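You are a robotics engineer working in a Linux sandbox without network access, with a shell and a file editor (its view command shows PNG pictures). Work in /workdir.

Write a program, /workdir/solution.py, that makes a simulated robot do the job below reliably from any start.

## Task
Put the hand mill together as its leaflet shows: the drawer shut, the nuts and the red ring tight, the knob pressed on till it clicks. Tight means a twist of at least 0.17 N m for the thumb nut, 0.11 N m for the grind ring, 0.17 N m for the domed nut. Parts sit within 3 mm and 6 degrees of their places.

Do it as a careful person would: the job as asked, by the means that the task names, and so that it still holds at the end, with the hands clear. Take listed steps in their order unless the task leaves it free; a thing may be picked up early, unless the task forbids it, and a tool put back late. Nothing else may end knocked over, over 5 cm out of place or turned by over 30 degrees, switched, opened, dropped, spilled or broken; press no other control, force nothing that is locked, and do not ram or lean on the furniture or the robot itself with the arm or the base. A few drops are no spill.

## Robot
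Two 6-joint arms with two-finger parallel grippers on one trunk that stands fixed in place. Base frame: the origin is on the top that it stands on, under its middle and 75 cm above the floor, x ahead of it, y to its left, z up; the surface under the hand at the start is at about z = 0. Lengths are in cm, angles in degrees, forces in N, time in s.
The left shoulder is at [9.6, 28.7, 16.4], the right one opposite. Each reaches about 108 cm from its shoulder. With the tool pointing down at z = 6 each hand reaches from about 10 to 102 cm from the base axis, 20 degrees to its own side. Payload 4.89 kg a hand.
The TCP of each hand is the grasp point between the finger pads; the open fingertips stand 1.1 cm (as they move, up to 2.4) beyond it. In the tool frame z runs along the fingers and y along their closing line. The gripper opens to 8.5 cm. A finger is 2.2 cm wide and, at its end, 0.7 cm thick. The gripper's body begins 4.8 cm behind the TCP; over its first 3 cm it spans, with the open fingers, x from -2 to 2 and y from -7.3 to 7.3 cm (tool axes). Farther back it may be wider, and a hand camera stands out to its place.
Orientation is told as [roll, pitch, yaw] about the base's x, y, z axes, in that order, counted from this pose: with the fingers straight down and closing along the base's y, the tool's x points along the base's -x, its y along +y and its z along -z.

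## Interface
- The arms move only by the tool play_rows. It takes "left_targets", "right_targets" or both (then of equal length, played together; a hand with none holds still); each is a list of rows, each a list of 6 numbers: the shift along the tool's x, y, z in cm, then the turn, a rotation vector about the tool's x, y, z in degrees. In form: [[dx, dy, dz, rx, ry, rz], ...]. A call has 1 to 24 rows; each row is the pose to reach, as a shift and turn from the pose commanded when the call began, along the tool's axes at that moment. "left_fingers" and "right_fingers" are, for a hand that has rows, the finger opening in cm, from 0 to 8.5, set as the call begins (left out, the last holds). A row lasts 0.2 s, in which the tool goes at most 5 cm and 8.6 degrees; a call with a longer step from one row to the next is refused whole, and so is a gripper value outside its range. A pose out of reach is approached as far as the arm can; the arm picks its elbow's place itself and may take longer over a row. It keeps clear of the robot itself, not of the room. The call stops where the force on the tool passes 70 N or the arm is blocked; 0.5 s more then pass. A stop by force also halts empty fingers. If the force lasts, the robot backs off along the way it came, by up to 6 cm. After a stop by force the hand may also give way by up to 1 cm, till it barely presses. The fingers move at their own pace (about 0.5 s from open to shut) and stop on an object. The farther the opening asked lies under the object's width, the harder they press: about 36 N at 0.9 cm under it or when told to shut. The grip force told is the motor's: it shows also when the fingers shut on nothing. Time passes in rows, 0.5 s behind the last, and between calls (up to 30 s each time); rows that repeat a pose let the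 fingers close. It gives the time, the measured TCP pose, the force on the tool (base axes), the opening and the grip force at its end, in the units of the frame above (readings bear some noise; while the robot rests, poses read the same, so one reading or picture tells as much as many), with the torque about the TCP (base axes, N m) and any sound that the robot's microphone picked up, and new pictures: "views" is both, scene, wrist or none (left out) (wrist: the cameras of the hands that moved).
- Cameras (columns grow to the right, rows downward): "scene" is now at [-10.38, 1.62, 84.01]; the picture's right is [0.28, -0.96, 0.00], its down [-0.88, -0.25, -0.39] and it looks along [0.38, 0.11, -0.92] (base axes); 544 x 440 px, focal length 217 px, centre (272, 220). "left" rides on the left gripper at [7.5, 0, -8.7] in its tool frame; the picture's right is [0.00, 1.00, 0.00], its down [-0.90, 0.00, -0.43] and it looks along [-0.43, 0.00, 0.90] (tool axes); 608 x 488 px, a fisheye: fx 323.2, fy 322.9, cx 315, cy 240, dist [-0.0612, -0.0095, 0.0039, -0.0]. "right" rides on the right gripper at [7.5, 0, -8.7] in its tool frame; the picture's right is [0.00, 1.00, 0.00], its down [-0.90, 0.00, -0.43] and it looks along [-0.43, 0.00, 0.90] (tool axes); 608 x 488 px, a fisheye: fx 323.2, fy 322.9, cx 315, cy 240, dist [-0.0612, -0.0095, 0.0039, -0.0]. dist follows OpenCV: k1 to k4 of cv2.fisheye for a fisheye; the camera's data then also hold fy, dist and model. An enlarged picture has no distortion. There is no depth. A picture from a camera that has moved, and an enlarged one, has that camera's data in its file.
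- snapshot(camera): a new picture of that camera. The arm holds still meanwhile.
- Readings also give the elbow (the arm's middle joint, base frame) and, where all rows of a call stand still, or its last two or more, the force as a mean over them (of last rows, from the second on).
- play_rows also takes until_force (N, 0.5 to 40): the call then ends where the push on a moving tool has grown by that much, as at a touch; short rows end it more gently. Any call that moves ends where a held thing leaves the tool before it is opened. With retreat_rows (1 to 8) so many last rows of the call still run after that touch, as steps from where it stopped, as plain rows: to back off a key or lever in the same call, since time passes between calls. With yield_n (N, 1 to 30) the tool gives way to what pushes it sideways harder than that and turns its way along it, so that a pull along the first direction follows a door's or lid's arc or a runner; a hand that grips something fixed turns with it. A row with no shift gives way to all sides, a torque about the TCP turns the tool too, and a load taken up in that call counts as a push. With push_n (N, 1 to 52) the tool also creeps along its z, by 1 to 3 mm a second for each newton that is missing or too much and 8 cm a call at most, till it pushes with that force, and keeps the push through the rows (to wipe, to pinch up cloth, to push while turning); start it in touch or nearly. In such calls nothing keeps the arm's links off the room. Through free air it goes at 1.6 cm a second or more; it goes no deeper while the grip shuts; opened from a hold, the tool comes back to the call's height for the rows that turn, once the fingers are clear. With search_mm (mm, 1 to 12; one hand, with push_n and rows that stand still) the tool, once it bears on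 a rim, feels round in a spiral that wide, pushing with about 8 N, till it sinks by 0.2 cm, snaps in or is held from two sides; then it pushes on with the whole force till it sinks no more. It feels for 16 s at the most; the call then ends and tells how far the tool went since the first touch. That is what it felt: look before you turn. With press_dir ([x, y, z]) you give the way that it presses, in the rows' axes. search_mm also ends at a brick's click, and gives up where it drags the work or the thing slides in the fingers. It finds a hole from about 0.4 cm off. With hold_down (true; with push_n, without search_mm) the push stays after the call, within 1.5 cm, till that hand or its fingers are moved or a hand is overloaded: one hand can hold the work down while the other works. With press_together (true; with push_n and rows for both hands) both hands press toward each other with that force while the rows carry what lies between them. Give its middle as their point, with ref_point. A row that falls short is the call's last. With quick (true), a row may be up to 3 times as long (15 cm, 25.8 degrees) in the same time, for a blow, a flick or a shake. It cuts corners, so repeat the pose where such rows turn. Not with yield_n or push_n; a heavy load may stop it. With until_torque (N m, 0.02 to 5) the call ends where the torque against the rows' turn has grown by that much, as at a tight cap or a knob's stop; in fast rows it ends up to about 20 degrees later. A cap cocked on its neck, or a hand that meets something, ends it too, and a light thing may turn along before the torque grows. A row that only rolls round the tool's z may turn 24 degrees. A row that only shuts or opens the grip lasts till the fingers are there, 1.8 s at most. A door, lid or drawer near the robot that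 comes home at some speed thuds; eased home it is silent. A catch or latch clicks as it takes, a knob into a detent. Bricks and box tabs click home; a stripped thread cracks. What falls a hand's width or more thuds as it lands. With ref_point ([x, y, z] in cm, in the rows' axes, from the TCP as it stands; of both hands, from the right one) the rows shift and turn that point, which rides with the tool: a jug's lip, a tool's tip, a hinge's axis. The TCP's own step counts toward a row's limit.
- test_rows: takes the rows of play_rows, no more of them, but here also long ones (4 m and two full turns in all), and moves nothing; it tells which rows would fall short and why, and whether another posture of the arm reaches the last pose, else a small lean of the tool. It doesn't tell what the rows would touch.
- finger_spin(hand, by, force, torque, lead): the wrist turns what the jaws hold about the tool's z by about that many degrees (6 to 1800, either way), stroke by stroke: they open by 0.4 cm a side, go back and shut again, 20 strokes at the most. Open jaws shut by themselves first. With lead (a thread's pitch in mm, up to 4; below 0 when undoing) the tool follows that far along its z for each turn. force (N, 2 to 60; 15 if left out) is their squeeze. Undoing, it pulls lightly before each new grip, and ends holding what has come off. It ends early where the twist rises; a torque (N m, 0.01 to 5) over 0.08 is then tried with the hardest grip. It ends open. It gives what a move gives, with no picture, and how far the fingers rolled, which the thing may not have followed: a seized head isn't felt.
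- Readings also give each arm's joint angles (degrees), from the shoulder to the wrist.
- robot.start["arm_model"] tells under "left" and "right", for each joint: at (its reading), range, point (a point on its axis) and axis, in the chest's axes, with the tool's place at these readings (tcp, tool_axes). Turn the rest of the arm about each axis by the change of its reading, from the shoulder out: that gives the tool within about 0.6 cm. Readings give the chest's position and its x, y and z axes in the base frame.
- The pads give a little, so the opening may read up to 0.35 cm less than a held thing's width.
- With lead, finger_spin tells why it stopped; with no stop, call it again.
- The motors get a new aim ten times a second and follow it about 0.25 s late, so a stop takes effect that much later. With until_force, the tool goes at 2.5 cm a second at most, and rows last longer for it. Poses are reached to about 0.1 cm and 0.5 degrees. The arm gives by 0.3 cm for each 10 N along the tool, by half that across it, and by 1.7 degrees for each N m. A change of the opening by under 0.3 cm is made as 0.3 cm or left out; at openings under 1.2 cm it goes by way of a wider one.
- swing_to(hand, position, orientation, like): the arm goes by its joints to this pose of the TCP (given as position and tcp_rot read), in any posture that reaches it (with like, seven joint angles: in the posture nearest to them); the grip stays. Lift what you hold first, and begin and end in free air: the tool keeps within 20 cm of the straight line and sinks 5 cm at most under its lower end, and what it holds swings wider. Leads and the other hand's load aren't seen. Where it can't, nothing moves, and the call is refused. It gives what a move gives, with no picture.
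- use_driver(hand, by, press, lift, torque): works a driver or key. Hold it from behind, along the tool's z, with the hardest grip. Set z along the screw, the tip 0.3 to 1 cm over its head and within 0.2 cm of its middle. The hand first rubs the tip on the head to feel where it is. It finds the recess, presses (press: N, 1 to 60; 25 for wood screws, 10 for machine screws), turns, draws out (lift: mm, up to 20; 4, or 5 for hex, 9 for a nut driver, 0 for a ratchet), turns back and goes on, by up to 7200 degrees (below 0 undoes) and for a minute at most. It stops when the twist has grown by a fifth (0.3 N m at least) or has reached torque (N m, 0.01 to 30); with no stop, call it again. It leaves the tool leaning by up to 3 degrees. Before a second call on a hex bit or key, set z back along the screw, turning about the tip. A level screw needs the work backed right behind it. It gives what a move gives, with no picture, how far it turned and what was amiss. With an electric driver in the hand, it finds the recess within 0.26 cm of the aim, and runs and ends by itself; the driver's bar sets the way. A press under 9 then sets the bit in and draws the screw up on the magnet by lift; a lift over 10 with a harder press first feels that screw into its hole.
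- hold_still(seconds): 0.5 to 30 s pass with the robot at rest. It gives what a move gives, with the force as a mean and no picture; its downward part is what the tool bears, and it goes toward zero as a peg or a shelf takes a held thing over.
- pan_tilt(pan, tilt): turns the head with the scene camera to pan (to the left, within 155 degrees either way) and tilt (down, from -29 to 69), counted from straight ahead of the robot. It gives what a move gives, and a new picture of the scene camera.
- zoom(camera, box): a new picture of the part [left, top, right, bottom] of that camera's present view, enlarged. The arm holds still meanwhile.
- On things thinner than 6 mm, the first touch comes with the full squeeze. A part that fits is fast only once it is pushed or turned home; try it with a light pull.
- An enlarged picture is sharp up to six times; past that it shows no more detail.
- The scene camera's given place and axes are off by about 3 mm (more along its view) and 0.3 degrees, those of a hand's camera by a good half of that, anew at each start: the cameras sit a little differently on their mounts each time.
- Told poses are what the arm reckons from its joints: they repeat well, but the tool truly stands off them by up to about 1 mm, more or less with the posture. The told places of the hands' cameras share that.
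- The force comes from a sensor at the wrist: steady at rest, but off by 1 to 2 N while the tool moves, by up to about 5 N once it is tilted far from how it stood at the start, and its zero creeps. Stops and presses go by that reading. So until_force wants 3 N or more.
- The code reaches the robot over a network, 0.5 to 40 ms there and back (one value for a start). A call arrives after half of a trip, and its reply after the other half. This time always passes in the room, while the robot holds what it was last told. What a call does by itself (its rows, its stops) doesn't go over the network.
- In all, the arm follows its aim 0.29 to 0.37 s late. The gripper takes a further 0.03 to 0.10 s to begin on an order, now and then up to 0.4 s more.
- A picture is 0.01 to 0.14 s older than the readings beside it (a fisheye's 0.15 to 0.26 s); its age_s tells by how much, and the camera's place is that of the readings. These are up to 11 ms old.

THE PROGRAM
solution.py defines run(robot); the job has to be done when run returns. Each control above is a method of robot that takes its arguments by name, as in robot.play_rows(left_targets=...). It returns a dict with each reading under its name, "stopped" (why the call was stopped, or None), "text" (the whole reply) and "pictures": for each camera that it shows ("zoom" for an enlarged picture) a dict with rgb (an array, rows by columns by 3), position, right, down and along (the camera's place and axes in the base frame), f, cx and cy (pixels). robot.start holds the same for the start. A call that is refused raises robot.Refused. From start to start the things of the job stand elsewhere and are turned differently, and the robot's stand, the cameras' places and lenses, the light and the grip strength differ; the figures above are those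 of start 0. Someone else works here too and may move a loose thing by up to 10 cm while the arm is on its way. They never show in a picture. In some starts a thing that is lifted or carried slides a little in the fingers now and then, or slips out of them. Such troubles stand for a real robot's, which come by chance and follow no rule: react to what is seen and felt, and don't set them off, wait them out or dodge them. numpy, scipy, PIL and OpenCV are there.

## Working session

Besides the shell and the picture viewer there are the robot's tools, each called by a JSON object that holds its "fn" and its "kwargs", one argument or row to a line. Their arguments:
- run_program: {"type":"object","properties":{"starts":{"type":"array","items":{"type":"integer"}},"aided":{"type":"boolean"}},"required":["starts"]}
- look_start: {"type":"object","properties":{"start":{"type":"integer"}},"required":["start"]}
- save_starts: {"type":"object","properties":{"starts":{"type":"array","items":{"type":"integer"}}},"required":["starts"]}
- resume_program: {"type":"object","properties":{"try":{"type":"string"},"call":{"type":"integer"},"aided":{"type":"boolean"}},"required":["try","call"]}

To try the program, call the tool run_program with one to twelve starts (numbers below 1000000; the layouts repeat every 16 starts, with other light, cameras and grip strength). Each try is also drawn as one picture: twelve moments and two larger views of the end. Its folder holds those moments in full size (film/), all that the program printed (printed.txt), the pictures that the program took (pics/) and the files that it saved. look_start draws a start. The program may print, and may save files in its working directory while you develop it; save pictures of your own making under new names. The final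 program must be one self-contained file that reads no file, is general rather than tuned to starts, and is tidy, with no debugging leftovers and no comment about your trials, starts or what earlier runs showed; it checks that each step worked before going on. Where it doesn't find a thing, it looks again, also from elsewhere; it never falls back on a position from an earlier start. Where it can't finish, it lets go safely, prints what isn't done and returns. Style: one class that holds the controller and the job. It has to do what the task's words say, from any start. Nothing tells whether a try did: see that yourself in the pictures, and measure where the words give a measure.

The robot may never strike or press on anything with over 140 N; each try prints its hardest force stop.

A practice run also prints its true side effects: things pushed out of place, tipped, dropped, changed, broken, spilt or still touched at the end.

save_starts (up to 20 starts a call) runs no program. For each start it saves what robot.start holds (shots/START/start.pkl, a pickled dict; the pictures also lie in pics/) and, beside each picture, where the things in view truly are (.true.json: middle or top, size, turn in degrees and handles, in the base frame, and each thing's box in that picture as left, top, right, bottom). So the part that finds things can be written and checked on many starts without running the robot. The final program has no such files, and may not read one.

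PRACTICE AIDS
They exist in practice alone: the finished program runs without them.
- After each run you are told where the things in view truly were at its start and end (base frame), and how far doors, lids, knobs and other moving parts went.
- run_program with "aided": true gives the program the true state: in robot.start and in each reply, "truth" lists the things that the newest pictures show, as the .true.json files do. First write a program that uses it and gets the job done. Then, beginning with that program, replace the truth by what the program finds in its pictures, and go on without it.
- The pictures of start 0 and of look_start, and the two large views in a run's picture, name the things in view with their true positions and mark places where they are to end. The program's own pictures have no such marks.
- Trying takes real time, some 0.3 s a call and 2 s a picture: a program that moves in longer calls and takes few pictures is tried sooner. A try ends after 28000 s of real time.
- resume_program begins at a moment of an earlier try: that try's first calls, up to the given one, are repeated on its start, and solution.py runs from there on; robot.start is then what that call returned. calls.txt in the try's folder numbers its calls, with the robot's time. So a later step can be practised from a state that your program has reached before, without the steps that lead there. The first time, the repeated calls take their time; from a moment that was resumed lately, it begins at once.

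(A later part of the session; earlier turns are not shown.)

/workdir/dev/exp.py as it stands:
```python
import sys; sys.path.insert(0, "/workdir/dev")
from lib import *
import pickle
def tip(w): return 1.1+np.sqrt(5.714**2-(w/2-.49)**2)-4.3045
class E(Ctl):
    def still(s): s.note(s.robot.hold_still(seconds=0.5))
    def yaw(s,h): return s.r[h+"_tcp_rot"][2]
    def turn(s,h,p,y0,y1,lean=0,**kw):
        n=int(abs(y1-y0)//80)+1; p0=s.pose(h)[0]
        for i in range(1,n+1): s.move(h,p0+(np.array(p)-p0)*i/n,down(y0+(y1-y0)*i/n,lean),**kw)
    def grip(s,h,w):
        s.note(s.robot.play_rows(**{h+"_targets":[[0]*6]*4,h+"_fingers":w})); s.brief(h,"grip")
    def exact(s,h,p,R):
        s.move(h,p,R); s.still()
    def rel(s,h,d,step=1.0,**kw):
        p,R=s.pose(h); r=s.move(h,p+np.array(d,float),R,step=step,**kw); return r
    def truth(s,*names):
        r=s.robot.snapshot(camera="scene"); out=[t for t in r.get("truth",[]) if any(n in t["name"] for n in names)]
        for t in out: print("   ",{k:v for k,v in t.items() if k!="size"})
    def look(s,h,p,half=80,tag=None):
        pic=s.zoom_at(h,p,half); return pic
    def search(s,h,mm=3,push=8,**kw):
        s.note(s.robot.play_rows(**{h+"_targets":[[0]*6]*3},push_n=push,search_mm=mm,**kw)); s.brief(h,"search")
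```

```bash
cd /workdir; cat src/05_things.py src/10_robot.py
```

```text
# ------------------------------------------------------------------ the things
# Each part's origin is the middle of its underside. The case opens toward its -y, its posts stand on its x axis.
POST, FLOOR, DECK, POST_TOP, POST_TIP, BUSHING, CRANK_ARM, BOARD_TOP = 5.3, 0.98, 7.2, 11.9, 13.72, 6.4, 7.5, 1.4
SHAPES = {
    "case": shape(
        block("walnut", (-6.4, 6.4), (-6.4, 6.4), (0, FLOOR)),
        block("walnut", (-5.4, -4.63), (-5.4, 5.4), (FLOOR, 6.2)),
        block("walnut", (4.63, 5.4), (-5.4, 5.4), (FLOOR, 6.2)),
        block("walnut", (-4.63, 4.63), (4.63, 5.4), (FLOOR, 6.2)),
        block("walnut", (-4.63, 4.63), (-5.4, -4.63), (4.9, 6.2)),
        block("walnut", (-6.4, 6.4), (-6.4, 6.4), (6.2, DECK), [(0, 0, 2.24)]),
        *(lathe("brass", [(DECK, 0.6), (POST_TOP, 0.6)], at=(x, 0, 0)) for x in (-POST, POST)),
        *(lathe("steel", [(POST_TOP, 0.29), (13.6, 0.29), (POST_TIP, 0.2)], at=(x, 0, 0)) for x in (-POST, POST))),
    "drawer": shape(
        block("beech", (-4.13, 4.13), (-4.27, 4.5), (0, 0.42)),
        block("beech", (-4.51, -4.13), (-4.27, 4.85), (0, 3.42)),
        block("beech", (4.13, 4.51), (-4.27, 4.85), (0, 3.42)),
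        block("beech", (-4.13, 4.13), (4.5, 4.85), (0, 3.42)),
        block("beech", (-4.51, 4.51), (-4.85, -4.27), (0, 3.78)),
        lathe("brass", [(4.85, 0.24), (5.9, 0.24)], at=(0, 0, 2.02), turn=90 * X),
        lathe("brass", [(5.9, 0.79), (6.65, 0.79)], at=(0, 0, 2.02), turn=90 * X)),
    "spindle": shape(
        lathe("steel", [(0, 0.42), (0.1, 0.5), (1.0, 0.5)]),
        lathe("steel", [(1.0, 0.8), (1.2, 0.8)]),
        lathe("steel", [(1.2, 0.5), (10.9, 0.5)]),
        block("steel", (-0.35, 0.35), (-0.35, 0.35), (10.9, 11.6)),
        lathe("steel", [(11.6, 0.29), (12.65, 0.29), (12.8, 0.2)])),
    "cone": shape(lathe("ivory", [(0, 1.37), (0.86, 1.29), (1.8, 0.86)], (0.62, 0.53))),
    "burr": shape(lathe("slate", [(0, 2.08), (1.8, 2.08)], (1.585, 1.69))),
    "hopper": shape(
        lathe("copper", [(0, 2.45), (1.0, 2.45)], (2.15, 0)),
        lathe("copper", [(1.0, 2.4), (3.2, 3.88), (4.2, 3.88)], (0, 3.7))),
    "bridge": shape(
        block("black", (-6.3, 6.3), (-1.2, 1.2), (0, 0.79), [(-POST, 0, 0.355), (POST, 0, 0.355), (0, 0, 0.53)]),
        lathe("steel", [(0.79, 0.825), (1.8, 0.825)], (0, 0.53))),
    "nut": shape(
        lathe("brass", [(0, 0.7), (0.42, 0.7)], (0.39, 0)),
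        lathe("brass", [(0.42, 1.06), (1.4, 1.06)], (0, 0.33))),
    "ring": shape(lathe("red", [(0, 1.675), (1.4, 1.675)], (1.01, 0.55))),
    "spring": shape(lathe("steel", [(0, 0.74), (1.2, 0.74)], (0.6, 0.6))),
    "collar": shape(lathe("white", [(0, 1.1), (0.82, 1.1)], (0.55, 0.55))),
    "crank": shape(
        lathe("black", [(0, 1.0), (0.78, 1.0)]),
        block("black", (0.8, 7.0), (-0.58, 0.58), (0, 0.78)),
        lathe("black", [(0, 0.8), (0.78, 0.8)], at=(CRANK_ARM, 0, 0)),
        lathe("steel", [(0.78, 0.3), (2.1, 0.3), (2.2, 0.22)], at=(CRANK_ARM, 0, 0)),
        block("black", (-0.374, 0.374), (-0.374, 0.374), (0, 0.78))),
    "dome": shape(
        lathe("steel", [(0, 0.7), (0.47, 0.7)], (0.39, 0)),
        lathe("steel", [(0.47, 1.17), (1.32, 1.17), (1.55, 0.75), (1.7, 0.25)])),
    "knob": shape(lathe("walnut", [(0, 0.9), (1.5, 1.32), (2.45, 1.36), (2.8, 0.9), (3.0, 0.3)], (0.38, 0))),
    "board": shape(block("beech", (-10.75, 10.75), (-8.5, 8.5), (0, BOARD_TOP))),
}
# Where the fingers hold a round part: the height, and the width there.
BANDS = {"spindle": (9.3, 1.0), "cone": (0.45, 2.75), "burr": (0.9, 4.2), "hopper": (3.7, 7.8), "nut": (0.9, 2.2),
         "ring": (0.7, 3.4), "spring": (0.6, 1.5), "collar": (0.42, 2.2), "dome": (0.9, 2.35), "knob": (2.0, 2.75)}


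def new_thing(name, kind, pose):
    """grip: its pose in the tool's axes while it is held; fitted: whether it sits on the mill."""
    return Record(name=name, kind=kind, form=SHAPES[kind], pose=pose, grip=None, fitted=False)


def likenesses(kind):
    """The turns that leave a part as it was."""
    turns = [frame(turn=yaw * Z) for yaw in range(0, 360, 15 if kind in BANDS else 180 if kind == "bridge" else 360)]
    return np.array(turns)


@functools.cache
def grips_of(kind):
    """The ways to hold a part, the surest first: the point between the pads, the tool's pose, the width."""
    if kind in BANDS:
        height, width = BANDS[kind]
        spots = [((0, 0, z), 0, width, 0) for z in ((height, 6.5) if kind == "spindle" else [height])]
    elif kind == "case":
        spots = [((x, 0, 10.2), yaw, 1.18, 0.3 * (yaw % 180 != 90)) for x in (-POST, POST) for yaw in range(0, 360, 45)]
    elif kind == "drawer":
        spots = [((x, -2.8, 2.8), yaw, 0.38, 0) for x in (-4.32, 4.32) for yaw in (90, 270)]
    else:
        xs, width = ((0, 2.9, -2.9), 2.4) if kind == "bridge" else ((2.6, 4.0, 5.2), 1.16)
        spots = [((x, 0, 0.4), yaw, width, 0.1 * abs(x - xs[0])) for x in xs for yaw in (0, 180)]
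    grips = []
    for (point, yaw, width, cost), lean, depth, aside in itertools.product(
            spots, range(-180, 180, 15), (1.3, 0.9, 0.65, 0.45, 0.2, 0.05), (0, -0.55, 0.55)):
        if lean % 180 or not aside:
            grips.append(Record(point=np.array(point), width=width, lean=lean, cost=cost + 1.3 - depth + 0.5 * abs(aside),
                                pose=hand_pose(point, yaw, lean) @ frame((-aside, 0, depth - fingertip(width)))))
    return grips


class MillBuilder:
    """The controller of both arms, and the job."""

    def __init__(self, robot):
        self.robot, self.now = robot, robot.start
        self.aim = {hand: self.tool(hand) for hand in HANDS}
        self.load = dict.fromkeys(HANDS)
        self.mount = {camera: np.eye(4) for camera in (*HANDS, "scene")}
        self.lens = {camera: self.view_of(camera, shot) for camera, shot in robot.start["pictures"].items()}
        self.home = {hand: self.joints(hand) for hand in HANDS}
        self.things = {}
        self.walls = np.zeros((0, 3))
        self.heard = ""

    # ---------------------------------------------------------------- readings and plain moves
    def call(self, control, **arguments):
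        reply = getattr(self.robot, control)(**arguments)
        self.heard += "".join(row for row in reply["text"].splitlines() if row.startswith("heard"))
        if "left_position" in reply:
            self.now = reply
        return reply

    def tool(self, hand):
        turn = Rotation.from_euler("xyz", self.now[hand + "_tcp_rot"], degrees=True).as_matrix()
        return frame(self.now[hand + "_position"], turn * [-1, 1, -1])

    def joints(self, hand):
        return np.delete(self.now[hand + "_joint angles"], 2)

    def opening(self, hand):
        return float(np.clip(self.now[hand + "_opening"], 0, 8.5))

    def force(self, hand):
        return np.array(self.now[hand + "_ft_force"])

    def play(self, hand, poses, fingers=None, **options):
        """Takes the tool through the poses. Returns why it stopped early, or None."""
        if fingers is not None:
            options[hand + "_fingers"] = float(np.clip(fingers, 0, 8.5))
        for first in range(0, len(poses), 24):
            steps = inverse(self.aim[hand]) @ np.array(poses[first:first + 24])
            rows = [[*map(float, step[:3, 3]), *map(float, turn_of(step))] for step in steps]
            stopped = self.call("play_rows", **{hand + "_targets": rows}, **options)["stopped"]
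            goal, there = self.aim[hand] @ steps[-1], self.tool(hand)
            arrived = not stopped and "push_n" not in options and np.less(gap(goal, there), (0.5, 2)).all()
            self.aim[hand] = between(goal, there, 0.3) if arrived else there
            if stopped:
                return stopped
        return None

    def glide(self, hand, goal, step=4.0, **options):
        return self.play(hand, [*line(self.aim[hand], goal, step), goal], **options)

    def nudge(self, hand, by, step=4.0, **options):
        return self.glide(hand, shifted(self.aim[hand], by), step, **options)

    def set_fingers(self, hand, opening):
        self.play(hand, [self.aim[hand]] * 3, opening)

    # ---------------------------------------------------------------- keeping clear
    def body(self, hand):
        """The balls of an arm as it stands."""
        gripper = placed(self.tool(hand), gripper_balls(round(self.opening(hand), 1)))
        return np.vstack([gripper, arm_at(hand, self.joints(hand))[1]])

    def obstacles(self, without=()):
        clouds = [carry(thing.pose, thing.form.cloud) for name, thing in self.things.items()
                  if name not in without and thing.grip is None]
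        return cKDTree(np.vstack([self.walls, *clouds]), balanced_tree=False, compact_nodes=False)

    def room(self, hand, joints, opening, obstacles, load=None, other=None):
        """How much room the hand, its arm and its load have at these joint angles, 2.5 cm at the most."""
        room, valid = np.full(len(joints), -9.0), np.isfinite(joints).all(-1)
        if not valid.any():
            return room
        poses, arm = arm_at(hand, joints[valid])
        gripper = gripper_balls(round(opening, 1))
        gripper = gripper + np.outer(0.05 * np.maximum(-gripper[:, 2] - 2, 0), [0, 0, 0, 1])
        if load is not None:
            gripper = np.vstack([gripper, np.pad(load[::len(load) // 60 + 1], ((0, 0), (0, 1)))])
        small, large = placed(poses, gripper[gripper[:, 3] < 1.3]), placed(poses, gripper[gripper[:, 3] >= 1.3])
        rooms = [np.full(len(poses), 2.5)]
        for balls in (small, large, arm + [0, 0, 0, 0.5]):
            near = obstacles.query(balls[..., :3], distance_upper_bound=balls[..., 3].max() + 2.5)[0]
            rooms.append((np.minimum(near, balls[..., 2]) - balls[..., 3]).min(1))
        hand_balls = np.concatenate([small[:, ::5], large[:, ::2]], 1)
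        moving = np.concatenate([hand_balls, arm[:, SHOULDER_BALLS:]], 1)
        beside = BASES if other is None else np.vstack([BASES, other[other[:, 3] > 0.5][::2]])
        rooms += [apart(moving, MAST) + 1.0, apart(moving, beside) - 2.4, apart(hand_balls, arm[:, :UPPER_BALLS]) - 2.2]
        room[valid] = np.min(rooms, 0)
        return room

    def carried(self, hand):
        """The points of what the hand holds, in the tool's axes."""
        thing = self.load[hand]
        return None if thing is None else carry(thing.grip, thing.form.cloud)

    def route(self, hand, goal, opening):
        """Joint angles that lead to the goal, over the things; None if no way is clear."""
        start, obstacles, other = self.aim[hand], self.obstacles(), self.body(OTHER[hand])
        best, lowest = None, np.inf
        for height, inward in itertools.product((0, 20, 27, 34, 42, 52), (0, 1)):
            tops = [shifted(pose, max(height - pose[2, 3], 0) * Z) for pose in (start, goal)]
            rise, fall = joints_for(hand, [start, *line(start, tops[0], 2)]), joints_for(hand, [goal, *line(goal, tops[1], 2)])
            if not np.isfinite([*rise, *fall]).all():
                continue
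            middle = (rise[-1] + fall[-1]) / 2 + inward * np.array([8, -14, 6, -8, 0, 0])
            count = int(np.abs(fall[-1] - rise[-1]).max() / 6) + 2 + 4 * inward
            way = np.vstack([rise, np.linspace(rise[-1], middle, count), np.linspace(middle, fall[-1], count), fall[::-1]])
            cost = np.abs(np.diff(way, axis=0)).max(1).sum()
            if cost < lowest:
                room = self.room(hand, way, opening, obstacles, self.carried(hand), other)
                places = arm_at(hand, way)[0][:, :3, 3]
                wanted = np.min([room[k] - 0.15 + 0.1 * np.linalg.norm(places - places[k], axis=1) for k in (0, -1)], 0)
                cost += 60 * np.maximum(np.minimum(wanted, 2.5) - room, 0).max()
                if cost < lowest and (room > np.minimum(wanted, 0.7) - 0.3).all():
                    best, lowest = way, cost
        return best

    def travel(self, hand, goal, fingers=None):
        """Goes to the goal through free air."""
        opening = self.opening(hand) if fingers is None else max(fingers, self.opening(hand))
        way = self.route(hand, goal, opening)
        if way is None:
            raise RuntimeError(f"the {hand} hand has no clear way")
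        poses, rows = arm_at(hand, way)[0], [self.aim[hand]]
        for pose, following in itertools.pairwise(poses):
            if np.greater(gap(rows[-1], following), (4.5, 7)).any():
                rows += list(line(rows[-1], pose, 4.5))
        rows += [*line(rows[-1], goal, 2.5), goal]
        stopped = self.play(hand, rows[1:], fingers)
        if stopped or np.greater(gap(self.tool(hand), goal), (1, 4)).any():
            raise RuntimeError(f"the {hand} hand did not arrive: {stopped}")

    def parked(self, hand):
        """The tool's pose and the arm's balls when it is drawn back, high and to its own side."""
        pose, arm = arm_at(hand, np.array([self.home[hand][0], -10, 84, 74, 90, self.home[hand][0]]))
        return pose, np.vstack([placed(pose, gripper_balls(8.5)), arm])

    def park(self, hand):
        if gap(self.tool(hand), self.parked(hand)[0])[0] > 3:
            self.travel(hand, self.parked(hand)[0])
```

```bash
cd /workdir; cat src/20_fit.py src/40_grip.py src/50_mount.py
```

```text
    # ---------------------------------------------------------------- pictures
    def view_of(self, camera, shot):
        axes = Rotation.from_matrix(np.column_stack([shot["right"], shot["down"], shot["along"]])).as_matrix()
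        told = frame(shot["position"], axes)
        view = Record(camera=camera, rgb=shot["rgb"], told=told, pose=told @ self.mount[camera], dist=shot.get("dist"),
                      f=np.array([shot["f"], shot.get("fy", shot["f"])]), centre=np.array([shot["cx"], shot["cy"]]),
                      grey=np.full(3, max(np.percentile(shot["rgb"][::4, ::4], 70), 40.0)), layers={},
                      tool=told @ inverse(HAND_CAMERA))
        balls = np.vstack([self.body("left"), self.body("right"), BASES, MAST[:4]])
        rays = balls[:, :3] - told[:3, 3]
        lengths, corners = np.linalg.norm(rays, axis=1), sight(view, np.multiply(shot["rgb"].shape[1::-1], [[0], [0.5], [1]]))
        spans = np.degrees(np.arcsin(np.minimum((balls[:, 3] + 0.3) / lengths, 1)))
        field = angle(corners, corners[1]).max() + 5
        view.balls = balls[(lengths > balls[:, 3] + 2.2) & (angle(rays, corners[1]) < field + spans)]
        view.held = {thing.name: (thing.form, self.tool(hand) @ thing.grip, 0.15)
                     for hand, thing in self.load.items() if thing}
        return view

    def picture(self, camera, points=None):
        """A new picture: the whole view, or enlarged round these points."""
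        if points is None:
            return self.view_of(camera, self.call("snapshot", camera=camera)["pictures"][camera])
        lens = self.lens[camera]
        if camera in HANDS:
            lens.pose = self.tool(camera) @ HAND_CAMERA @ self.mount[camera]
        pixels, size = project(lens, points), np.array(lens.rgb.shape[1::-1])
        half = np.clip(np.ptp(pixels, axis=0).max() * 0.55 + 12, 45, 210)
        middle = np.clip((pixels.min(0) + pixels.max(0)) / 2, half, size - half)
        box = [int(edge) for edge in (*(middle - half), *(middle + half))]
        return self.view_of(camera, self.call("zoom", camera=camera, box=box)["pictures"]["zoom"])

    def screens(self, *without):
        """The things that may hide others, as posed shapes."""
        return [(thing.form, thing.pose, -0.12) for name, thing in self.things.items()
                if name not in without and thing.grip is None]

    @staticmethod
    def layer(view, level):
        """The picture halved level times and smoothed, with the table's grey as its unit."""
        if level not in view.layers:
            image = view.rgb.astype(np.float32)
            for _ in range(level):
                image = cv2.resize(image, None, fx=0.5, fy=0.5, interpolation=cv2.INTER_AREA)
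            view.layers[level] = cv2.GaussianBlur(image, (0, 0), 0.8) / view.grey.astype(np.float32)
        return view.layers[level]

    @staticmethod
    def unscreened(eye, points, balls, screens):
        """Which points have none of these balls and posed shapes between them and the eye."""
        middle = points.mean(0)
        size = np.linalg.norm(points - middle, axis=1).max()
        seen = ~behind(balls[covers(balls, middle[None], eye, size + 0.1)[0]], points, eye, 0.1)
        for form, pose, margin in screens:
            if seen.any() and behind(np.append(carry(pose, form.middle), form.size)[None], middle[None], eye, size)[0]:
                seen[seen] = ~hidden(form, pose, points[seen], eye, margin)
        return seen

    def in_sight(self, view, points, screens):
        """Which points the picture shows."""
        eye, pixels = view.pose[:3, 3], project(view, points)
        seen = ((pixels > 2) & (pixels < np.array(view.rgb.shape[1::-1]) - 2)).all(-1)
        seen &= unit(points - eye) @ view.pose[:3, 2] > 0.6
        if seen.any():
            seen[seen] = self.unscreened(eye, points[seen], view.balls, screens)
        return seen

    # ---------------------------------------------------------------- fitting shapes to edges
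    def outline(self, form, pose, view, screens=()):
        """Points of the shape's edges that the view shows, and the step along the edge at each."""
        rows = form.edges
        toward = carry(inverse(pose), view.pose[:3, 3]) - rows[:, :3]
        one, two = dot(toward, rows[:, 6:9]) > 0, dot(toward, rows[:, 9:12]) > 0
        rows = rows[(one != two) | (one & (rows[:, 12] > 0))]
        points = carry(pose, rows[:, :3])
        own = [(form, pose, -0.015)] * (len(form.solids) > 1)
        seen = self.in_sight(view, points, [*own, *screens, *(held for held in view.held.values() if held[0] is not form)])
        return points[seen], rows[seen, 3:6] @ pose[:3, :3].T

    def edge_equations(self, form, pose, view, reach, screens, pivot):
        """For each edge point: how a shift and a turn of the shape move it across the edge in the picture,
        how far off the picture's edge lies (both in cm), how clear that edge is, and the length it stands for."""
        points, steps = self.outline(form, pose, view, screens)
        if len(points) < 4:
            return np.zeros((0, 6)), np.zeros(0), np.zeros(0), np.zeros(0)
        pixels = project(view, points)
        moves = np.stack([project(view, points + 0.01 * axis) - pixels for axis in (X, Y, Z)], -1) / 0.01
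        along = np.einsum("nij,nj->ni", moves, steps)
        across = unit(along[:, ::-1] * [1, -1])
        slopes = np.einsum("ni,nij->nj", across, moves)
        scale = np.linalg.norm(slopes, axis=1) + 1e-6
        level = int(np.clip(np.log2(reach * np.median(scale) / 4), 0, 3))
        span = max(reach * np.median(scale) / 2 ** level, 2.0)
        offsets = np.arange(-np.ceil(span) - 2, np.ceil(span) + 2.1, 0.5)
        lines = pixels[:, None] / 2 ** level + offsets[:, None] * across[:, None]
        side = 1.5 * across[:, None, ::-1] * [1, -1]
        values = sum(sample(self.layer(view, level), lines + k * side) for k in (-1, 0, 1)) / 3
        strength = np.linalg.norm(values[:, 3:] - values[:, :-3], axis=-1)
        before, here, after = strength[:, :-2], strength[:, 1:-1], strength[:, 2:]
        places = offsets[1:-4] + 0.75 + 0.25 * (after - before) / np.maximum(2 * here - before - after, 1e-6)
        contrast = here / (values[:, 2:-3].mean(-1) + 0.3)
        clear = (here >= before) * (here > after) * contrast ** 2 / (contrast ** 2 + 0.08 ** 2)
        best = np.arange(len(points)), (clear * np.sqrt(contrast) * np.exp(-np.minimum(places / span, 9) ** 2)).argmax(1)
        slopes /= scale[:, None]
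        return (np.hstack([slopes, np.radians(np.cross(points - pivot, slopes))]),
                np.clip(places[best], -99, 99) * 2 ** level / scale, clear[best], np.linalg.norm(along, axis=1) / scale)

    def fit(self, form, pose, views, give, reaches, screens=(), axes=np.eye(3), about=(0, 0, 0), mount_give=(0,) * 6):
        """Draws the pose to the edges in the views. give: how freely it may shift along the axes and turn about
        them, round its point about; mount_give: the same for the camera on its mount.
        Returns the pose and the share of its edges that are seen there."""
        basis, mount = np.kron(np.eye(2), axes) * give, np.diag(mount_give)
        total, share = np.zeros(12), 0.0
        for reach in reaches:
            parts, pivot = [], carry(pose, about)
            for view in views:
                slopes, *rest = self.edge_equations(form, pose, view, reach, screens, pivot)
                lever = np.radians(np.cross(pivot - view.pose[:3, 3], slopes[:, :3]))
                camera = -np.hstack([slopes[:, :3], slopes[:, 3:] + lever]) @ np.kron(np.eye(2), view.pose[:3, :3])
                parts.append([np.hstack([slopes @ basis, camera @ mount]), *rest])
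            slopes, gaps, clear, lengths = (np.concatenate(p) for p in zip(*parts))
            if len(gaps) < 8:
                return pose, 0.0
            step = np.zeros(12)
            for width in (1.0, 0.5, 0.3):
                near = 1 / (1 + ((gaps - slopes @ step) / (width * reach)) ** 2) ** 2
                weights = clear * near * np.sqrt(lengths) / (0.5 * reach) ** 2
                step = np.linalg.solve((slopes.T * weights) @ slopes + np.eye(12), slopes.T @ (weights * gaps) - total)
            share = (clear * lengths) @ (np.abs(gaps - slopes @ step) < 0.6 * reach) / lengths.sum()
            total += step
            move, slip = basis @ step[:6], mount @ step[6:]
            pose = shifted(turned(pose, move[3:], pivot), move[:3])
            for view in views:
                view.pose = view.pose @ frame(slip[:3], slip[3:])
        return pose, share

    # ---------------------------------------------------------------- close looks
    def vantage(self, hand, points, without, others=(), farther=0):
        """A pose from which the hand's camera sees the points well, and not as the other views do."""
        target, obstacles, other = (points.min(0) + points.max(0)) / 2, self.obstacles(), self.body(OTHER[hand])
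        near = max(17, 2.2 * np.linalg.norm(points - target, axis=1).max()) + farther
        poses, costs = [], []
        for yaw, lean, far in itertools.product(range(0, 360, 20), (0, -14, 14), (near, near + 5, near + 11, near + 19)):
            poses.append(looking_at(target, far, yaw, lean))
            way = target - carry(poses[-1], HAND_CAMERA[:3, 3])
            costs.append((far - near) / 12 + abs(lean) / 40
                         + sum(max(42 - angle(way, target - view.pose[:3, 3]), 0) / 10 for view in others))
        joints = joints_for(hand, poses)
        costs = np.nan_to_num(costs + np.abs(joints - self.joints(hand)).max(1) / 250 + strain(joints), nan=np.inf)
        best, lowest, points = None, np.inf, points[::len(points) // 40 + 1]
        for k in np.argsort(costs):
            if costs[k] >= lowest:
                break
            if self.room(hand, joints[k:k + 1], 8.5, obstacles, self.carried(hand), other)[0] > 1.5:
                balls = np.vstack([arm_at(hand, joints[k])[1], other, BASES, MAST[:4]])
                seen = self.unscreened(carry(poses[k], HAND_CAMERA[:3, 3]), points, balls, self.screens(*without))
                cost = costs[k] + 5 * (1 - seen.mean())
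                if cost < lowest:
                    best, lowest = poses[k], cost
        if best is None:
            raise RuntimeError(f"the {hand} hand has no place to look from")
        return best

    def look_closely(self, hand, points, without, count=2):
        """Enlarged pictures of the points from several sides."""
        views = []
        for _ in range(count):
            self.travel(hand, self.vantage(hand, points, without, views), None if self.load[hand] else 8.5)
            views.append(self.picture(hand, points))
        return views

    def calibrate(self, hand):
        """Finds how the hand's camera sits on its mount, from views all round the case."""
        case, views = self.things["case"], []
        self.park(OTHER[hand])
        for yaw, lean in ((-140, -18), (-70, 5), (0, -25), (70, 0), (140, -18)):
            for far, less, turn in itertools.product((24, 31), (1, 0.4, -0.3), (0, 20, -20)):
                pose = looking_at(carry(case.pose, DECK * Z), far, yaw + turn, lean * less)
                if self.room(hand, joints_for(hand, [pose]), 8.5, self.obstacles(), None, self.body(OTHER[hand]))[0] > 1.5:
                    self.travel(hand, pose, 8.5)
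                    views.append(self.picture(hand, carry(case.pose, case.form.corners)))
                    break
        give = (1, 1, 0.03, 0.05, 0.05, 3)
        pose, _ = self.fit(case.form, case.pose, views, give, (0.9, 0.6, 0.4), self.screens("case"))
        pose, share = self.fit(case.form, flat(pose), views, give, (0.4, 0.3, 0.2, 0.15, 0.1, 0.08, 0.06),
                               self.screens("case"), mount_give=(0.2, 0.2, 0.2, 0.25, 0.25, 0.25))
        self.trace("calibrated", case, views, pose, share)
        if len(views) < 3 or share < 0.35:
            raise RuntimeError(f"the {hand} camera could not be checked on the case")
        self.mount[hand] = inverse(views[0].told) @ views[0].pose
        self.move_case(pose)

    def move_case(self, pose):
        """Notes the case's pose, and with it those of the parts on it."""
        change = pose @ inverse(self.things["case"].pose)
        for thing in self.things.values():
            if thing.fitted or thing.name == "case":
                thing.pose = change @ thing.pose

    # ---------------------------------------------------------------- taking hold
    def station(self, hand, poses, width, opening, obstacles, limit):
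        """The best of these tool poses to come straight down to, and its cost if that is under the limit."""
        joints = joints_for(hand, poses)
        costs = np.nan_to_num(strain(joints) + np.abs(joints[:, 5] - self.joints(hand)[5]) / 900, nan=np.inf)
        order = [k for k in np.argsort(costs) if costs[k] < limit]
        shut = frame((0, 0, fingertip(width) - fingertip(opening)))
        best, other = None, self.parked(OTHER[hand])[1]
        for k, room in zip(order, self.room(hand, joints_for(hand, poses[order] @ shut), opening, obstacles, None, other)):
            if room > 0.11 and costs[k] < limit:
                above = [shifted(poses[k], up * Z) for up in (0.6, 1.3, 2.2, 3.5, 5, 6.5, 8, 10, 12.5)]
                room = self.room(hand, joints_for(hand, above), opening, obstacles, None, other).min()
                cost = costs[k] + 4 * max(0.45 - room, 0)
                if room > 0.11 and cost < limit:
                    best, limit = poses[k], cost
        return best, limit

    def plan(self, thing, goals, steepest=180, hands=HANDS):
        """A grip that serves both to take the thing and to set it down at one of the goals, or None."""
        starts, options = thing.pose @ likenesses(thing.kind), []
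        for grip in grips_of(thing.kind):
            if abs(grip.lean) <= steepest:
                ends = [(poses @ grip.pose) for poses in (starts, goals)]
                ends = [poses[(poses[:, 2, 2] < -0.45)] for poses in ends]
                ends = [poses[(placed(poses, gripper_balls(round(grip.width, 1))[::3]) @ [0, 0, 1, -1]).min(1) > 0.1]
                        for poses in ends]
                if all(len(poses) for poses in ends):
                    options.append((grip.cost + sum(angle(poses[:, :3, 2], -Z).min() for poses in ends) / 70, grip, ends))
        here, there = self.obstacles(), self.obstacles([thing.name])
        best, lowest = None, np.inf
        for cost, grip, ends in sorted(options, key=lambda option: option[0]):
            for hand, play in itertools.product(hands, (1.5, 0.7)):
                base = cost + (play < 1) * 0.7 + max(thing.pose[1, 3] * MIRROR[hand][1], 0) / 80
                if base < lowest:
                    opening = min(grip.width + play, 8.5)
                    put, put_cost = self.station(hand, ends[1], grip.width, min(grip.width + 0.7, 8.5), there, lowest - base)
                    if put is not None:
                        take, take_cost = self.station(hand, ends[0], grip.width, opening, here, lowest - base - put_cost)
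                        if take is not None:
                            lowest = base + put_cost + take_cost
                            best = Record(hand=hand, grip=grip, take=take, put=put, opening=opening)
            if cost > lowest - 0.4:
                break
        return best

    def take(self, thing, plan):
        """Picks the thing up after a last look at it."""
        hand, grip = plan.hand, plan.grip
        self.park(OTHER[hand])
        self.travel(hand, shifted(plan.take, 6.5 * Z), plan.opening)
        view = self.picture(hand, carry(thing.pose, thing.form.corners))
        give = (0.3, 0.3, 0.02, 0.1, 0.1, 0 if thing.kind in BANDS else 2)
        pose, share = self.fit(thing.form, thing.pose, [view], give, (0.3, 0.15, 0.08, 0.06), self.screens(thing.name))
        self.trace("last look", thing, [view], pose, share)
        if share < 0.3:
            raise RuntimeError(f"the {thing.name} is not where it was")
        goal, thing.pose = pose @ inverse(thing.pose) @ plan.take, pose
        self.glide(hand, shifted(goal, (min(thing.form.size, 2.0) + 1.0) * Z), 2.0)
        if self.glide(hand, goal, 0.4, until_force=9):
            raise RuntimeError(f"the fingers met something at the {thing.name}")
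        self.set_fingers(hand, 0)
        if abs(self.opening(hand) - grip.width + 0.1) > 0.35:
            raise RuntimeError(f"the fingers missed the {thing.name}")
        thing.grip, thing.pinch = inverse(grip.pose), grip.point
        thing.grip[:3, 3] += (carry(inverse(self.tool(hand)) @ goal, carry(thing.grip, grip.point))
                              - carry(thing.grip, grip.point)) * [1, 0, 1]
        self.load[hand], thing.fitted = thing, False
        self.nudge(hand, 1.5 * Z, 0.5)
        self.nudge(hand, 5 * Z, 1.5)

    def check_hold(self, hand):
        """Looks how the thing sits in the fingers."""
        thing = self.load[hand]
        view = self.picture(hand, carry(self.tool(hand) @ thing.grip, thing.form.corners))
        give = (0.2, 0.02, 0.05, 0.3, 2, 0 if thing.kind in BANDS else 0.5)
        pose, share = self.fit(thing.form, view.tool @ thing.grip, [view], give, (0.3, 0.2, 0.1, 0.06, 0.05),
                               axes=view.tool[:3, :3], about=thing.pinch)
        self.trace("in hand", thing, [view], pose, share, view.tool @ thing.grip, view.tool)
        thing.grip = inverse(view.tool) @ pose

    def let_go(self, hand, play=0.7):
        thing = self.load[hand]
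        self.set_fingers(hand, self.opening(hand) + play)
        thing.pose, thing.grip, self.load[hand] = self.tool(hand) @ thing.grip, None, None

    # ---------------------------------------------------------------- bringing parts to the mill
    def find_mill(self, hand, near, key):
        """Looks at the mill from about this tool pose, so that the key point shows, and corrects the mill's pose."""
        case, load = self.things["case"], self.load[hand]
        marks = np.vstack([key + 0.7 * heading(np.arange(0, 360, 45)),
                           carry(case.pose, [(x, y, DECK) for x in (-6.4, 0, 6.4) for y in (-6.4, 0, 6.4)]),
                           carry(case.pose, [(x, 0, POST_TIP) for x in (-POST, POST)])])
        obstacles, other, best, lowest = self.obstacles(), self.body(OTHER[hand]), None, np.inf
        for up, back in itertools.product((0, 3, 6, 10), (0, 3, 6, 9, -3, -6, -9)):
            pose = shifted(near, up * Z - back * unit(near[:3, 0] * [1, 1, 0]))
            view = Record(**{**vars(self.lens[hand]), "pose": pose @ HAND_CAMERA})
            view.balls = placed(pose, gripper_balls(round(self.opening(hand), 1))[:-8])
            seen = self.in_sight(view, marks, [(load.form, pose @ load.grip, 0.3)] if load else [])
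            cost = 3 * (1 - seen[:8].mean()) + 2 * (1 - seen[8:].mean()) + (up + abs(back)) / 25
            if cost < lowest and self.room(hand, joints_for(hand, [pose]), self.opening(hand), obstacles,
                                           self.carried(hand), other)[0] > 0.8:
                best, lowest = pose, cost
        if best is None:
            raise RuntimeError(f"the {hand} hand has no place to see the mill from")
        self.travel(hand, best)
        view = self.picture(hand, marks)
        pose, share = self.fit(case.form, case.pose, [view], (0.5, 0.5, 0.03, 0.03, 0.03, 2),
                               (0.6, 0.35, 0.2, 0.12, 0.08, 0.06), self.screens("case"))
        self.trace("mill", case, [view], pose, share)
        if share < 0.25:
            raise RuntimeError("the mill is not where it was")
        self.move_case(pose)
        spindle = self.things["spindle"]
        if spindle.fitted:
            pose, share = self.fit(spindle.form, spindle.pose, [view], (0.03, 0.03, 0.02, 1.5, 1.5, 0),
                                   (0.6, 0.4, 0.25, 0.15, 0.08, 0.06), self.screens("spindle"), about=0.5 * Z)
            self.trace("tip", spindle, [view], pose, share)
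            spindle.pose = pose
        return view

    def lower(self, hand, goal, step=0.15):
        """Takes the held part toward the goal till it meets something. Returns how far it stays above it."""
        thing = self.load[hand]
        self.glide(hand, goal @ inverse(thing.grip), step, until_force=4)
        return (self.tool(hand) @ thing.grip)[2, 3] - goal[2, 3]

    def feel(self, hand, push=8, width=3):
        """Lets the held part feel round for its hole."""
        self.play(hand, [self.aim[hand]] * 2, push_n=push, search_mm=width,
                  press_dir=[float(v) for v in -self.aim[hand][2, :3]])
```

```bash
cd /workdir; cat dev/tail.py dev/common.py dev/e3.py dev/build.sh; cat runs/015_start0/printed.txt | tail -50
```

```text
# ======================= development only
import sys, os, pickle, json, time, traceback
sys.path.insert(0, "/workdir/dev")
np.set_printoptions(suppress=True, linewidth=200, precision=2)
KIND = {"mill case": "case", "grounds drawer": "drawer", "mill spindle": "spindle", "cone burr": "cone", "ring burr": "burr", "bean hopper": "hopper", "bearing bridge": "bridge", "mill spring": "spring", "mill crank": "crank", "thumb nut": "nut", "grind ring": "ring", "domed nut": "dome", "crank knob": "knob", "spring collar": "collar", "mill parts board": "board"}
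def truth_pose(t):
    k = KIND[t["name"]]; yaw = t["yaw"]
    p = frame(turn=yaw * Z); p[:3, 3] = np.array(t["centre"]) - p[:3, :3] @ SHAPES[k].middle
    p[2, 3] = t["foot_top_z"][0]
    return p
def show(pose):
    return f"[{pose[0,3]:.2f} {pose[1,3]:.2f} {pose[2,3]:.2f} y{yaw_of(pose):.1f} t{angle(pose[:3,2],Z):.1f}]"
class Dev(MillBuilder):
    count = 0; shots = 0; t0 = time.time()
    def call(self, control, **a):
        r = MillBuilder.call(self, control, **a); self.count += 1
        if "truth" in r: self.truth = r["truth"]
        if r["stopped"] and "as was asked" not in r["stopped"]: print("  STOP", self.count, control, r["stopped"][:200])
        for l in r["text"].splitlines():
            if l.startswith("heard") or "out of reach" in l or "short" in l: print("  NOTE", self.count, l[:200])
        return r
    def say(self, *a): print(f"#{self.count} {self.now['time_s']:.0f}s/{time.time()-self.t0:.0f}", *a, flush=True)
    def brief(self, h, tag=""):
        r = self.now
        extra = [l for l in r["text"].split("\n") if not l.startswith(("left_", "right_", "chest", "head", "time_s")) and "joints allow" not in l]
        self.say(tag, r[h + "_position"], r[h + "_tcp_rot"], "F", r[h + "_ft_force"], "T", r[h + "_ft_torque"], "o", r[h + "_opening"], r[h + "_grasp_force"], *extra)
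    def draw(self, view, items, tag):
        im = (255 * np.clip(view.rgb / 255 * 1.2, 0, 1) ** .8).astype(np.uint8)
        for form, pose, screens in items:
            P, _ = self.outline(form, pose, view, screens)
            for u, v in project(view, P) - .5: cv2.circle(im, (int(u * 16), int(v * 16)), 18, (0, 255, 0), -1, cv2.LINE_AA, 4)
        self.shots += 1; os.makedirs("dbg", exist_ok=True)
        cv2.imwrite(f"dbg/{self.shots:03d}_{self.count}_{tag.replace(' ', '_')}.jpg", im[:, :, ::-1])
    def trace(self, tag, thing, views, pose, share, before=None, axes=np.eye(4), form=None):
        before = thing.pose if before is None else before
        self.say(tag, thing.name, show(pose), f"share {share:.2f} moved", (pose[:3, 3] - before[:3, 3]) @ axes[:3, :3], turn_of(pose @ inverse(before)) @ axes[:3, :3])
        for v in views: self.draw(v, [(form or thing.form, pose, self.screens(thing.name))], tag + " " + thing.name)
        if KEEP:
            for v in views: v.layers = {}
            pickle.dump(dict(tag=tag, name=thing.name, kind=thing.kind, views=views, pose=pose, before=before, things={n: (t.kind, t.pose) for n, t in self.things.items() if t.grip is None}), open(f"dbg/{self.shots:03d}.pkl", "wb"))
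    def tell(self, *names, camera="scene"):
        self.call("snapshot", camera=camera)
        for t in self.truth:
            if KIND.get(t["name"]) in names: print("     truth", KIND[t["name"]], t["centre"], t["yaw"], t["tilt"], t["foot_top_z"])
    def seed(self, start):
        T = json.load(open(f"/workdir/runs/00{3 if start % 16 < 8 else 4}_start{start % 16}/truth.json")); walls = []
        for t in T:
            k = KIND.get(t["name"])
            if k:
                n = k if k != "nut" else "nut2" if "nut1" in self.things and np.linalg.norm(self.things["nut1"].pose[:2, 3] - t["centre"][:2]) > 1 else "nut1"
                self.things[n] = new_thing(n, k, truth_pose(t))
            if "leaflet" in t["name"]:
                x, y, _ = t["centre"]
                walls += [(x - 9.65 + 13.4 * s, y + v, 26.5 * s) for s in np.linspace(0, 1, 30) for v in np.arange(-21, 21.1, 1)]
                if "mill" in t["name"]: walls += [(x + 10, v, z) for v in range(-60, 80, 3) for z in range(0, 90, 3)]
        if "board" not in self.things: self.things["board"] = new_thing("board", "board", frame((34.8, -11.5, 0), -90 * Z))
        self.walls = np.array(walls + [(x, -52, z) for x in range(-20, 80, 3) for z in range(0, 90, 3)] + [(x, y, 13) for x in range(30, 46) for y in range(-46, -32)])
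    def save(self, tag):
        state = {k: v for k, v in self.__dict__.items() if k not in ("robot", "now", "truth")}
        pickle.dump(state, open(f"state_{tag}.pkl", "wb")); self.say("SAVED", tag)
    def restore(self, path):
        self.__dict__.update(pickle.load(open("/workdir/runs/" + path, "rb")))
        for t in self.things.values(): t.form = SHAPES[t.kind]
def revive(robot, path):
    if "pictures" not in robot.start or len(robot.start["pictures"]) < 3: robot.start["pictures"] = {}
    if "left_position" not in robot.start: robot.start.update(robot.hold_still(seconds=0.5)); robot.start["pictures"] = {}
    b = Dev(robot); b.restore(path); return b
KEEP = True
def inspect(b, name, hand=None):
    t = b.things[name]; hand = hand or ("left" if t.pose[1, 3] > 5 else "right"); b.park(OTHER[hand])
    views = b.look_closely(hand, carry(t.pose, t.form.corners), [name])
    pose, share = b.fit(t.form, t.pose, views, (.5, .5, .1, .3, .3, 0 if t.kind in BANDS else 3), (.4, .25, .15, .08, .06), b.screens(name))
    b.trace("inspect", t, views, pose, share); t.pose = flat(pose, t.pose[2, 3])
def fetch(b, name, seat, entry, steepest=180, tipz=None, hands=HANDS):
    """returns hand and the part's pose (in case axes) for its seat"""
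    t = b.things[name]; inspect(b, name); C = b.things["case"].pose
    plan = b.plan(t, C @ seat @ likenesses(t.kind), steepest, hands); h = plan.hand
    b.say("plan", name, h, "lean", plan.grip.lean, "cost", plan.grip.cost, show(plan.take), show(plan.put))
    seat = inverse(C) @ plan.put @ inverse(plan.grip.pose)
    b.take(t, plan); b.check_hold(h); b.brief(h, "held")
    b.find_mill(h, shifted(plan.put, (entry - seat[2, 3] + 2) * Z), carry(C, (*seat[:2, 3], entry))); b.check_hold(h)
    return h, b.things["case"].pose @ seat
def down_on(b, h, goal, entry, on_spindle, below=.4):
    t = b.load[h]; top = shifted(goal, (entry + .4 - goal[2, 3]) * Z)
    if on_spindle: top[:2, 3] = carry(b.things["spindle"].pose, 12.8 * Z)[:2]
    b.travel(h, shifted(top, 1 * Z) @ inverse(t.grip)); b.glide(h, top @ inverse(t.grip), .5)
    left = b.lower(h, shifted(goal, -below * Z), .2) - below; b.call("hold_still", seconds=.5); b.brief(h, f"lowered {t.name} {left:.2f} z={(b.tool(h) @ t.grip)[2, 3]:.2f}")
    return left
def release(b, h, up=13):
    t = b.load[h]; b.let_go(h); t.fitted = True; b.nudge(h, up * Z, 1.5); b.set_fingers(h, 8.5); b.tell(t.kind, "case", "spindle", camera=h)
def inspect(b, name, hand=None):
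    t = b.things[name]; hand = hand or ("left" if t.pose[1, 3] > 5 else "right"); b.park(OTHER[hand])
    views = b.look_closely(hand, carry(t.pose, t.form.corners), [name])
    pose, share = b.fit(t.form, t.pose, views, (.5, .5, .1, .3, .3, 0 if t.kind in BANDS else 3), (.4, .25, .15, .08, .06), b.screens(name))
    b.trace("inspect", t, views, pose, share); t.pose = flat(pose, t.pose[2, 3])
def fetch(b, name, seat, entry, steepest=180, tipz=None, hands=HANDS):
    """returns hand and the part's pose (in case axes) for its seat"""
    t = b.things[name]; inspect(b, name); C = b.things["case"].pose
    plan = b.plan(t, C @ seat @ likenesses(t.kind), steepest, hands); h = plan.hand
    b.say("plan", name, h, "lean", plan.grip.lean, "cost", plan.grip.cost, show(plan.take), show(plan.put))
    seat = inverse(C) @ plan.put @ inverse(plan.grip.pose)
    b.take(t, plan); b.check_hold(h); b.brief(h, "held")
    b.find_mill(h, shifted(plan.put, (entry - seat[2, 3] + 2) * Z), carry(C, (*seat[:2, 3], entry))); b.check_hold(h)
    return h, b.things["case"].pose @ seat
def down_on(b, h, goal, entry, on_spindle, below=.4):
    t = b.load[h]; top = shifted(goal, (entry + .4 - goal[2, 3]) * Z)
    if on_spindle: top[:2, 3] = carry(b.things["spindle"].pose, 12.8 * Z)[:2]
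    b.travel(h, shifted(top, 1 * Z) @ inverse(t.grip)); b.glide(h, top @ inverse(t.grip), .5)
    left = b.lower(h, shifted(goal, -below * Z), .2) - below; b.call("hold_still", seconds=.5); b.brief(h, f"lowered {t.name} {left:.2f} z={(b.tool(h) @ t.grip)[2, 3]:.2f}")
    return left
def release(b, h, up=13):
    t = b.load[h]; b.let_go(h); t.fitted = True; b.nudge(h, up * Z, 1.5); b.set_fingers(h, 8.5); b.tell(t.kind, "case", "spindle", camera=h)
def run(robot):
    b = revive(robot, "014_start0/state_shut.pkl"); b.move_case(shifted(b.things["case"].pose,.5*X))
    for name, z, entry, sp in (("spindle", 5.4, 6.4, 0), ("cone", 6.6, 18.2, 1), ("burr", 6.7, 18.2, 1), ("hopper", 7.2, 18.2, 1), ("bridge", 11.9, 18.2, 1)):
        h, goal = fetch(b, name, frame(z * Z + (name == "cone") * .5 * Z), entry)
        left = down_on(b, h, goal, entry, sp)
        if left > .3: b.feel(h); b.brief(h, "felt"); b.lower(h, shifted(goal, -.4 * Z)); b.brief(h, "again")
        release(b, h); b.things[name].pose = flat(goal, z); b.save(name)
#!/bin/bash
# dev/build.sh exp.py : development build with the given run script
cd /workdir; cat src/[0-8]*.py dev/tail.py $1 > solution.py; python -c "import ast;ast.parse(open('solution.py').read())"
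#78 164s/12 inspect spindle [40.38 -19.46 0.44 y-90.0 t0.0] share 0.73 moved [0.08 0.04 0.04] [ 0.03 -0.02 -0.  ]
#78 164s/13 plan spindle right lean 0 cost 0.0 [40.38 -19.46 10.91 y120.0 t180.0] [32.78 9.59 15.96 y149.9 t179.9]
#80 167s/14 last look spindle [40.40 -19.47 0.40 y-90.0 t0.0] share 0.65 moved [ 0.02 -0.    0.  ] [ 0.04  0.01 -0.  ]
#86 175s/18 in hand spindle [40.37 -19.49 6.90 y-59.9 t0.3] share 0.69 moved [ 0.09 -0.02  0.  ] [ 0.03  0.2  -0.  ]
#86 175s/18 held [40.4, -19.48, 17.36] [-0.2, -0.1, -60.0] F [0.1, 0.4, -1.1] T [-0.08, 0.02, -0.01] o 1.01 35.7
#88 178s/20 mill case [32.72 9.64 0.07 y-90.0 t0.1] share 0.84 moved [-0.06  0.04  0.02] [0.   0.01 0.14]
#89 178s/21 in hand spindle [35.36 8.11 11.64 y-30.1 t0.3] share 0.69 moved [-0.    0.   -0.01] [-0.02 -0.06  0.  ]
#93 184s/23 lowered spindle -0.03 z=5.44 [32.82, 9.61, 15.91] [0.1, 0.1, -30.2] F [0.6, -0.6, -0.1] T [0.07, 0.1, 0.0] o 1.01 35.8
     truth case [32.7, 9.6, 6.9] -90.0 0 [0.0, 13.7]
     truth spindle [32.7, 9.6, 11.8] -60.0 0 [5.4, 18.2]
#97 190s/26 SAVED spindle
#102 203s/31 inspect cone [47.13 18.54 0.10 y-140.0 t0.0] share 0.67 moved [-0.07  0.04  0.1 ] [ 0.03  0.   -0.  ]
#102 203s/32 plan cone left lean 30 cost 1.525 [47.79 18.84 2.80 y-155.0 t150.0] [33.44 9.63 9.97 y-180.0 t150.0]
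#104 208s/34 last look cone [47.18 18.56 0.00 y-140.0 t0.0] share 0.69 moved [0.04 0.03 0.  ] [ 0. -0. -0.]
#110 216s/38 in hand cone [47.21 18.59 6.54 y24.9 t0.4] share 0.61 moved [-0.04 -0.01 -0.03] [-0.01 -0.43 -0.  ]
#110 216s/38 held [47.83, 18.87, 9.29] [0.1, 29.9, 24.9] F [-0.7, 0.3, -0.3] T [-0.01, -0.15, -0.01] o 2.72 35.9
#112 218s/39 mill case [32.67 9.61 0.13 y-89.9 t0.1] share 0.67 moved [-0.05 -0.03  0.05] [-0.01  0.02  0.08]
#112 218s/40 tip spindle [32.67 9.61 5.45 y-29.9 t0.1] share 0.70 moved [-0.  0.  0.] [-0.05  0.12 -0.  ]
#113 218s/40 in hand cone [41.82 9.67 20.40 y0.3 t0.4] share 0.60 moved [ 0.02 -0.   -0.02] [-0.   -0.12 -0.  ]
#119 236s/49 lowered cone -0.42 z=6.81 [33.37, 9.6, 9.54] [-0.3, 30.5, 0.0] F [-0.9, 0.9, 0.0] T [-0.1, -0.19, 0.07] o 2.72 36.1
     truth case [32.7, 9.6, 6.9] -90.0 0 [0.0, 13.7]
     truth spindle [32.7, 9.5, 11.8] -60.0 0 [5.4, 18.2]
     truth cone [32.7, 9.5, 7.5] -166.0 0 [6.6, 8.4]
#123 242s/52 SAVED cone
#127 249s/55 inspect burr [37.86 22.31 0.08 y6.0 t0.0] share 0.72 moved [-0.04  0.01  0.08] [ 0.02 -0.04  0.  ]
#127 249s/60 plan burr left lean 30 cost 1.525 [38.49 22.38 3.10 y-174.0 t150.0] [33.31 9.60 9.93 y-179.9 t150.0]
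#129 258s/63 last look burr [37.88 22.32 0.01 y6.0 t0.0] share 0.81 moved [0.02 0.01 0.01] [-0. -0.  0.]
#135 266s/66 in hand burr [38.06 22.37 3.32 y5.8 t0.4] share 0.86 moved [-0.01 -0.01 -0.09] [-0.03 -0.22  0.  ]
#135 266s/66 held [38.65, 22.41, 6.46] [0.1, 29.8, 5.8] F [-0.3, 0.5, -1.3] T [-0.05, -0.08, 0.01] o 4.2 35.7
  STOP 136 play_rows stopped in row 8 (left hand): the arm was blocked (hand on something outside); the commanded pose is now the measured one
Traceback (most recent call last):
  File "solution.py", line 1010, in run
    h, goal = fetch(b, name, frame(z * Z + (name == "cone") * .5 * Z), entry)
              ~~~~~^^^^^^^^^^^^^^^^^^^^^^^^^^^^^^^^^^^^^^^^^^^^^^^^^^^^^^^^^^
  File "solution.py", line 997, in fetch
    b.find_mill(h, shifted(plan.put, (entry - seat[2, 3] + 2) * Z), carry(C, (*seat[:2, 3], entry))); b.check_hold(h)
    ~~~~~~~~~~~^^^^^^^^^^^^^^^^^^^^^^^^^^^^^^^^^^^^^^^^^^^^^^^^^^^^^^^^^^^^^^^^^^^^^^^^^^^^^^^^^^^^^
  File "solution.py", line 888, in find_mill
    self.travel(hand, best)
    ~~~~~~~~~~~^^^^^^^^^^^^
  File "solution.py", line 575, in travel
    raise RuntimeError(f"the {hand} hand did not arrive: {stopped}")
RuntimeError: the left hand did not arrive: stopped in row 8 (left hand): the arm was blocked (hand on something outside); the commanded pose is now the measured one
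```

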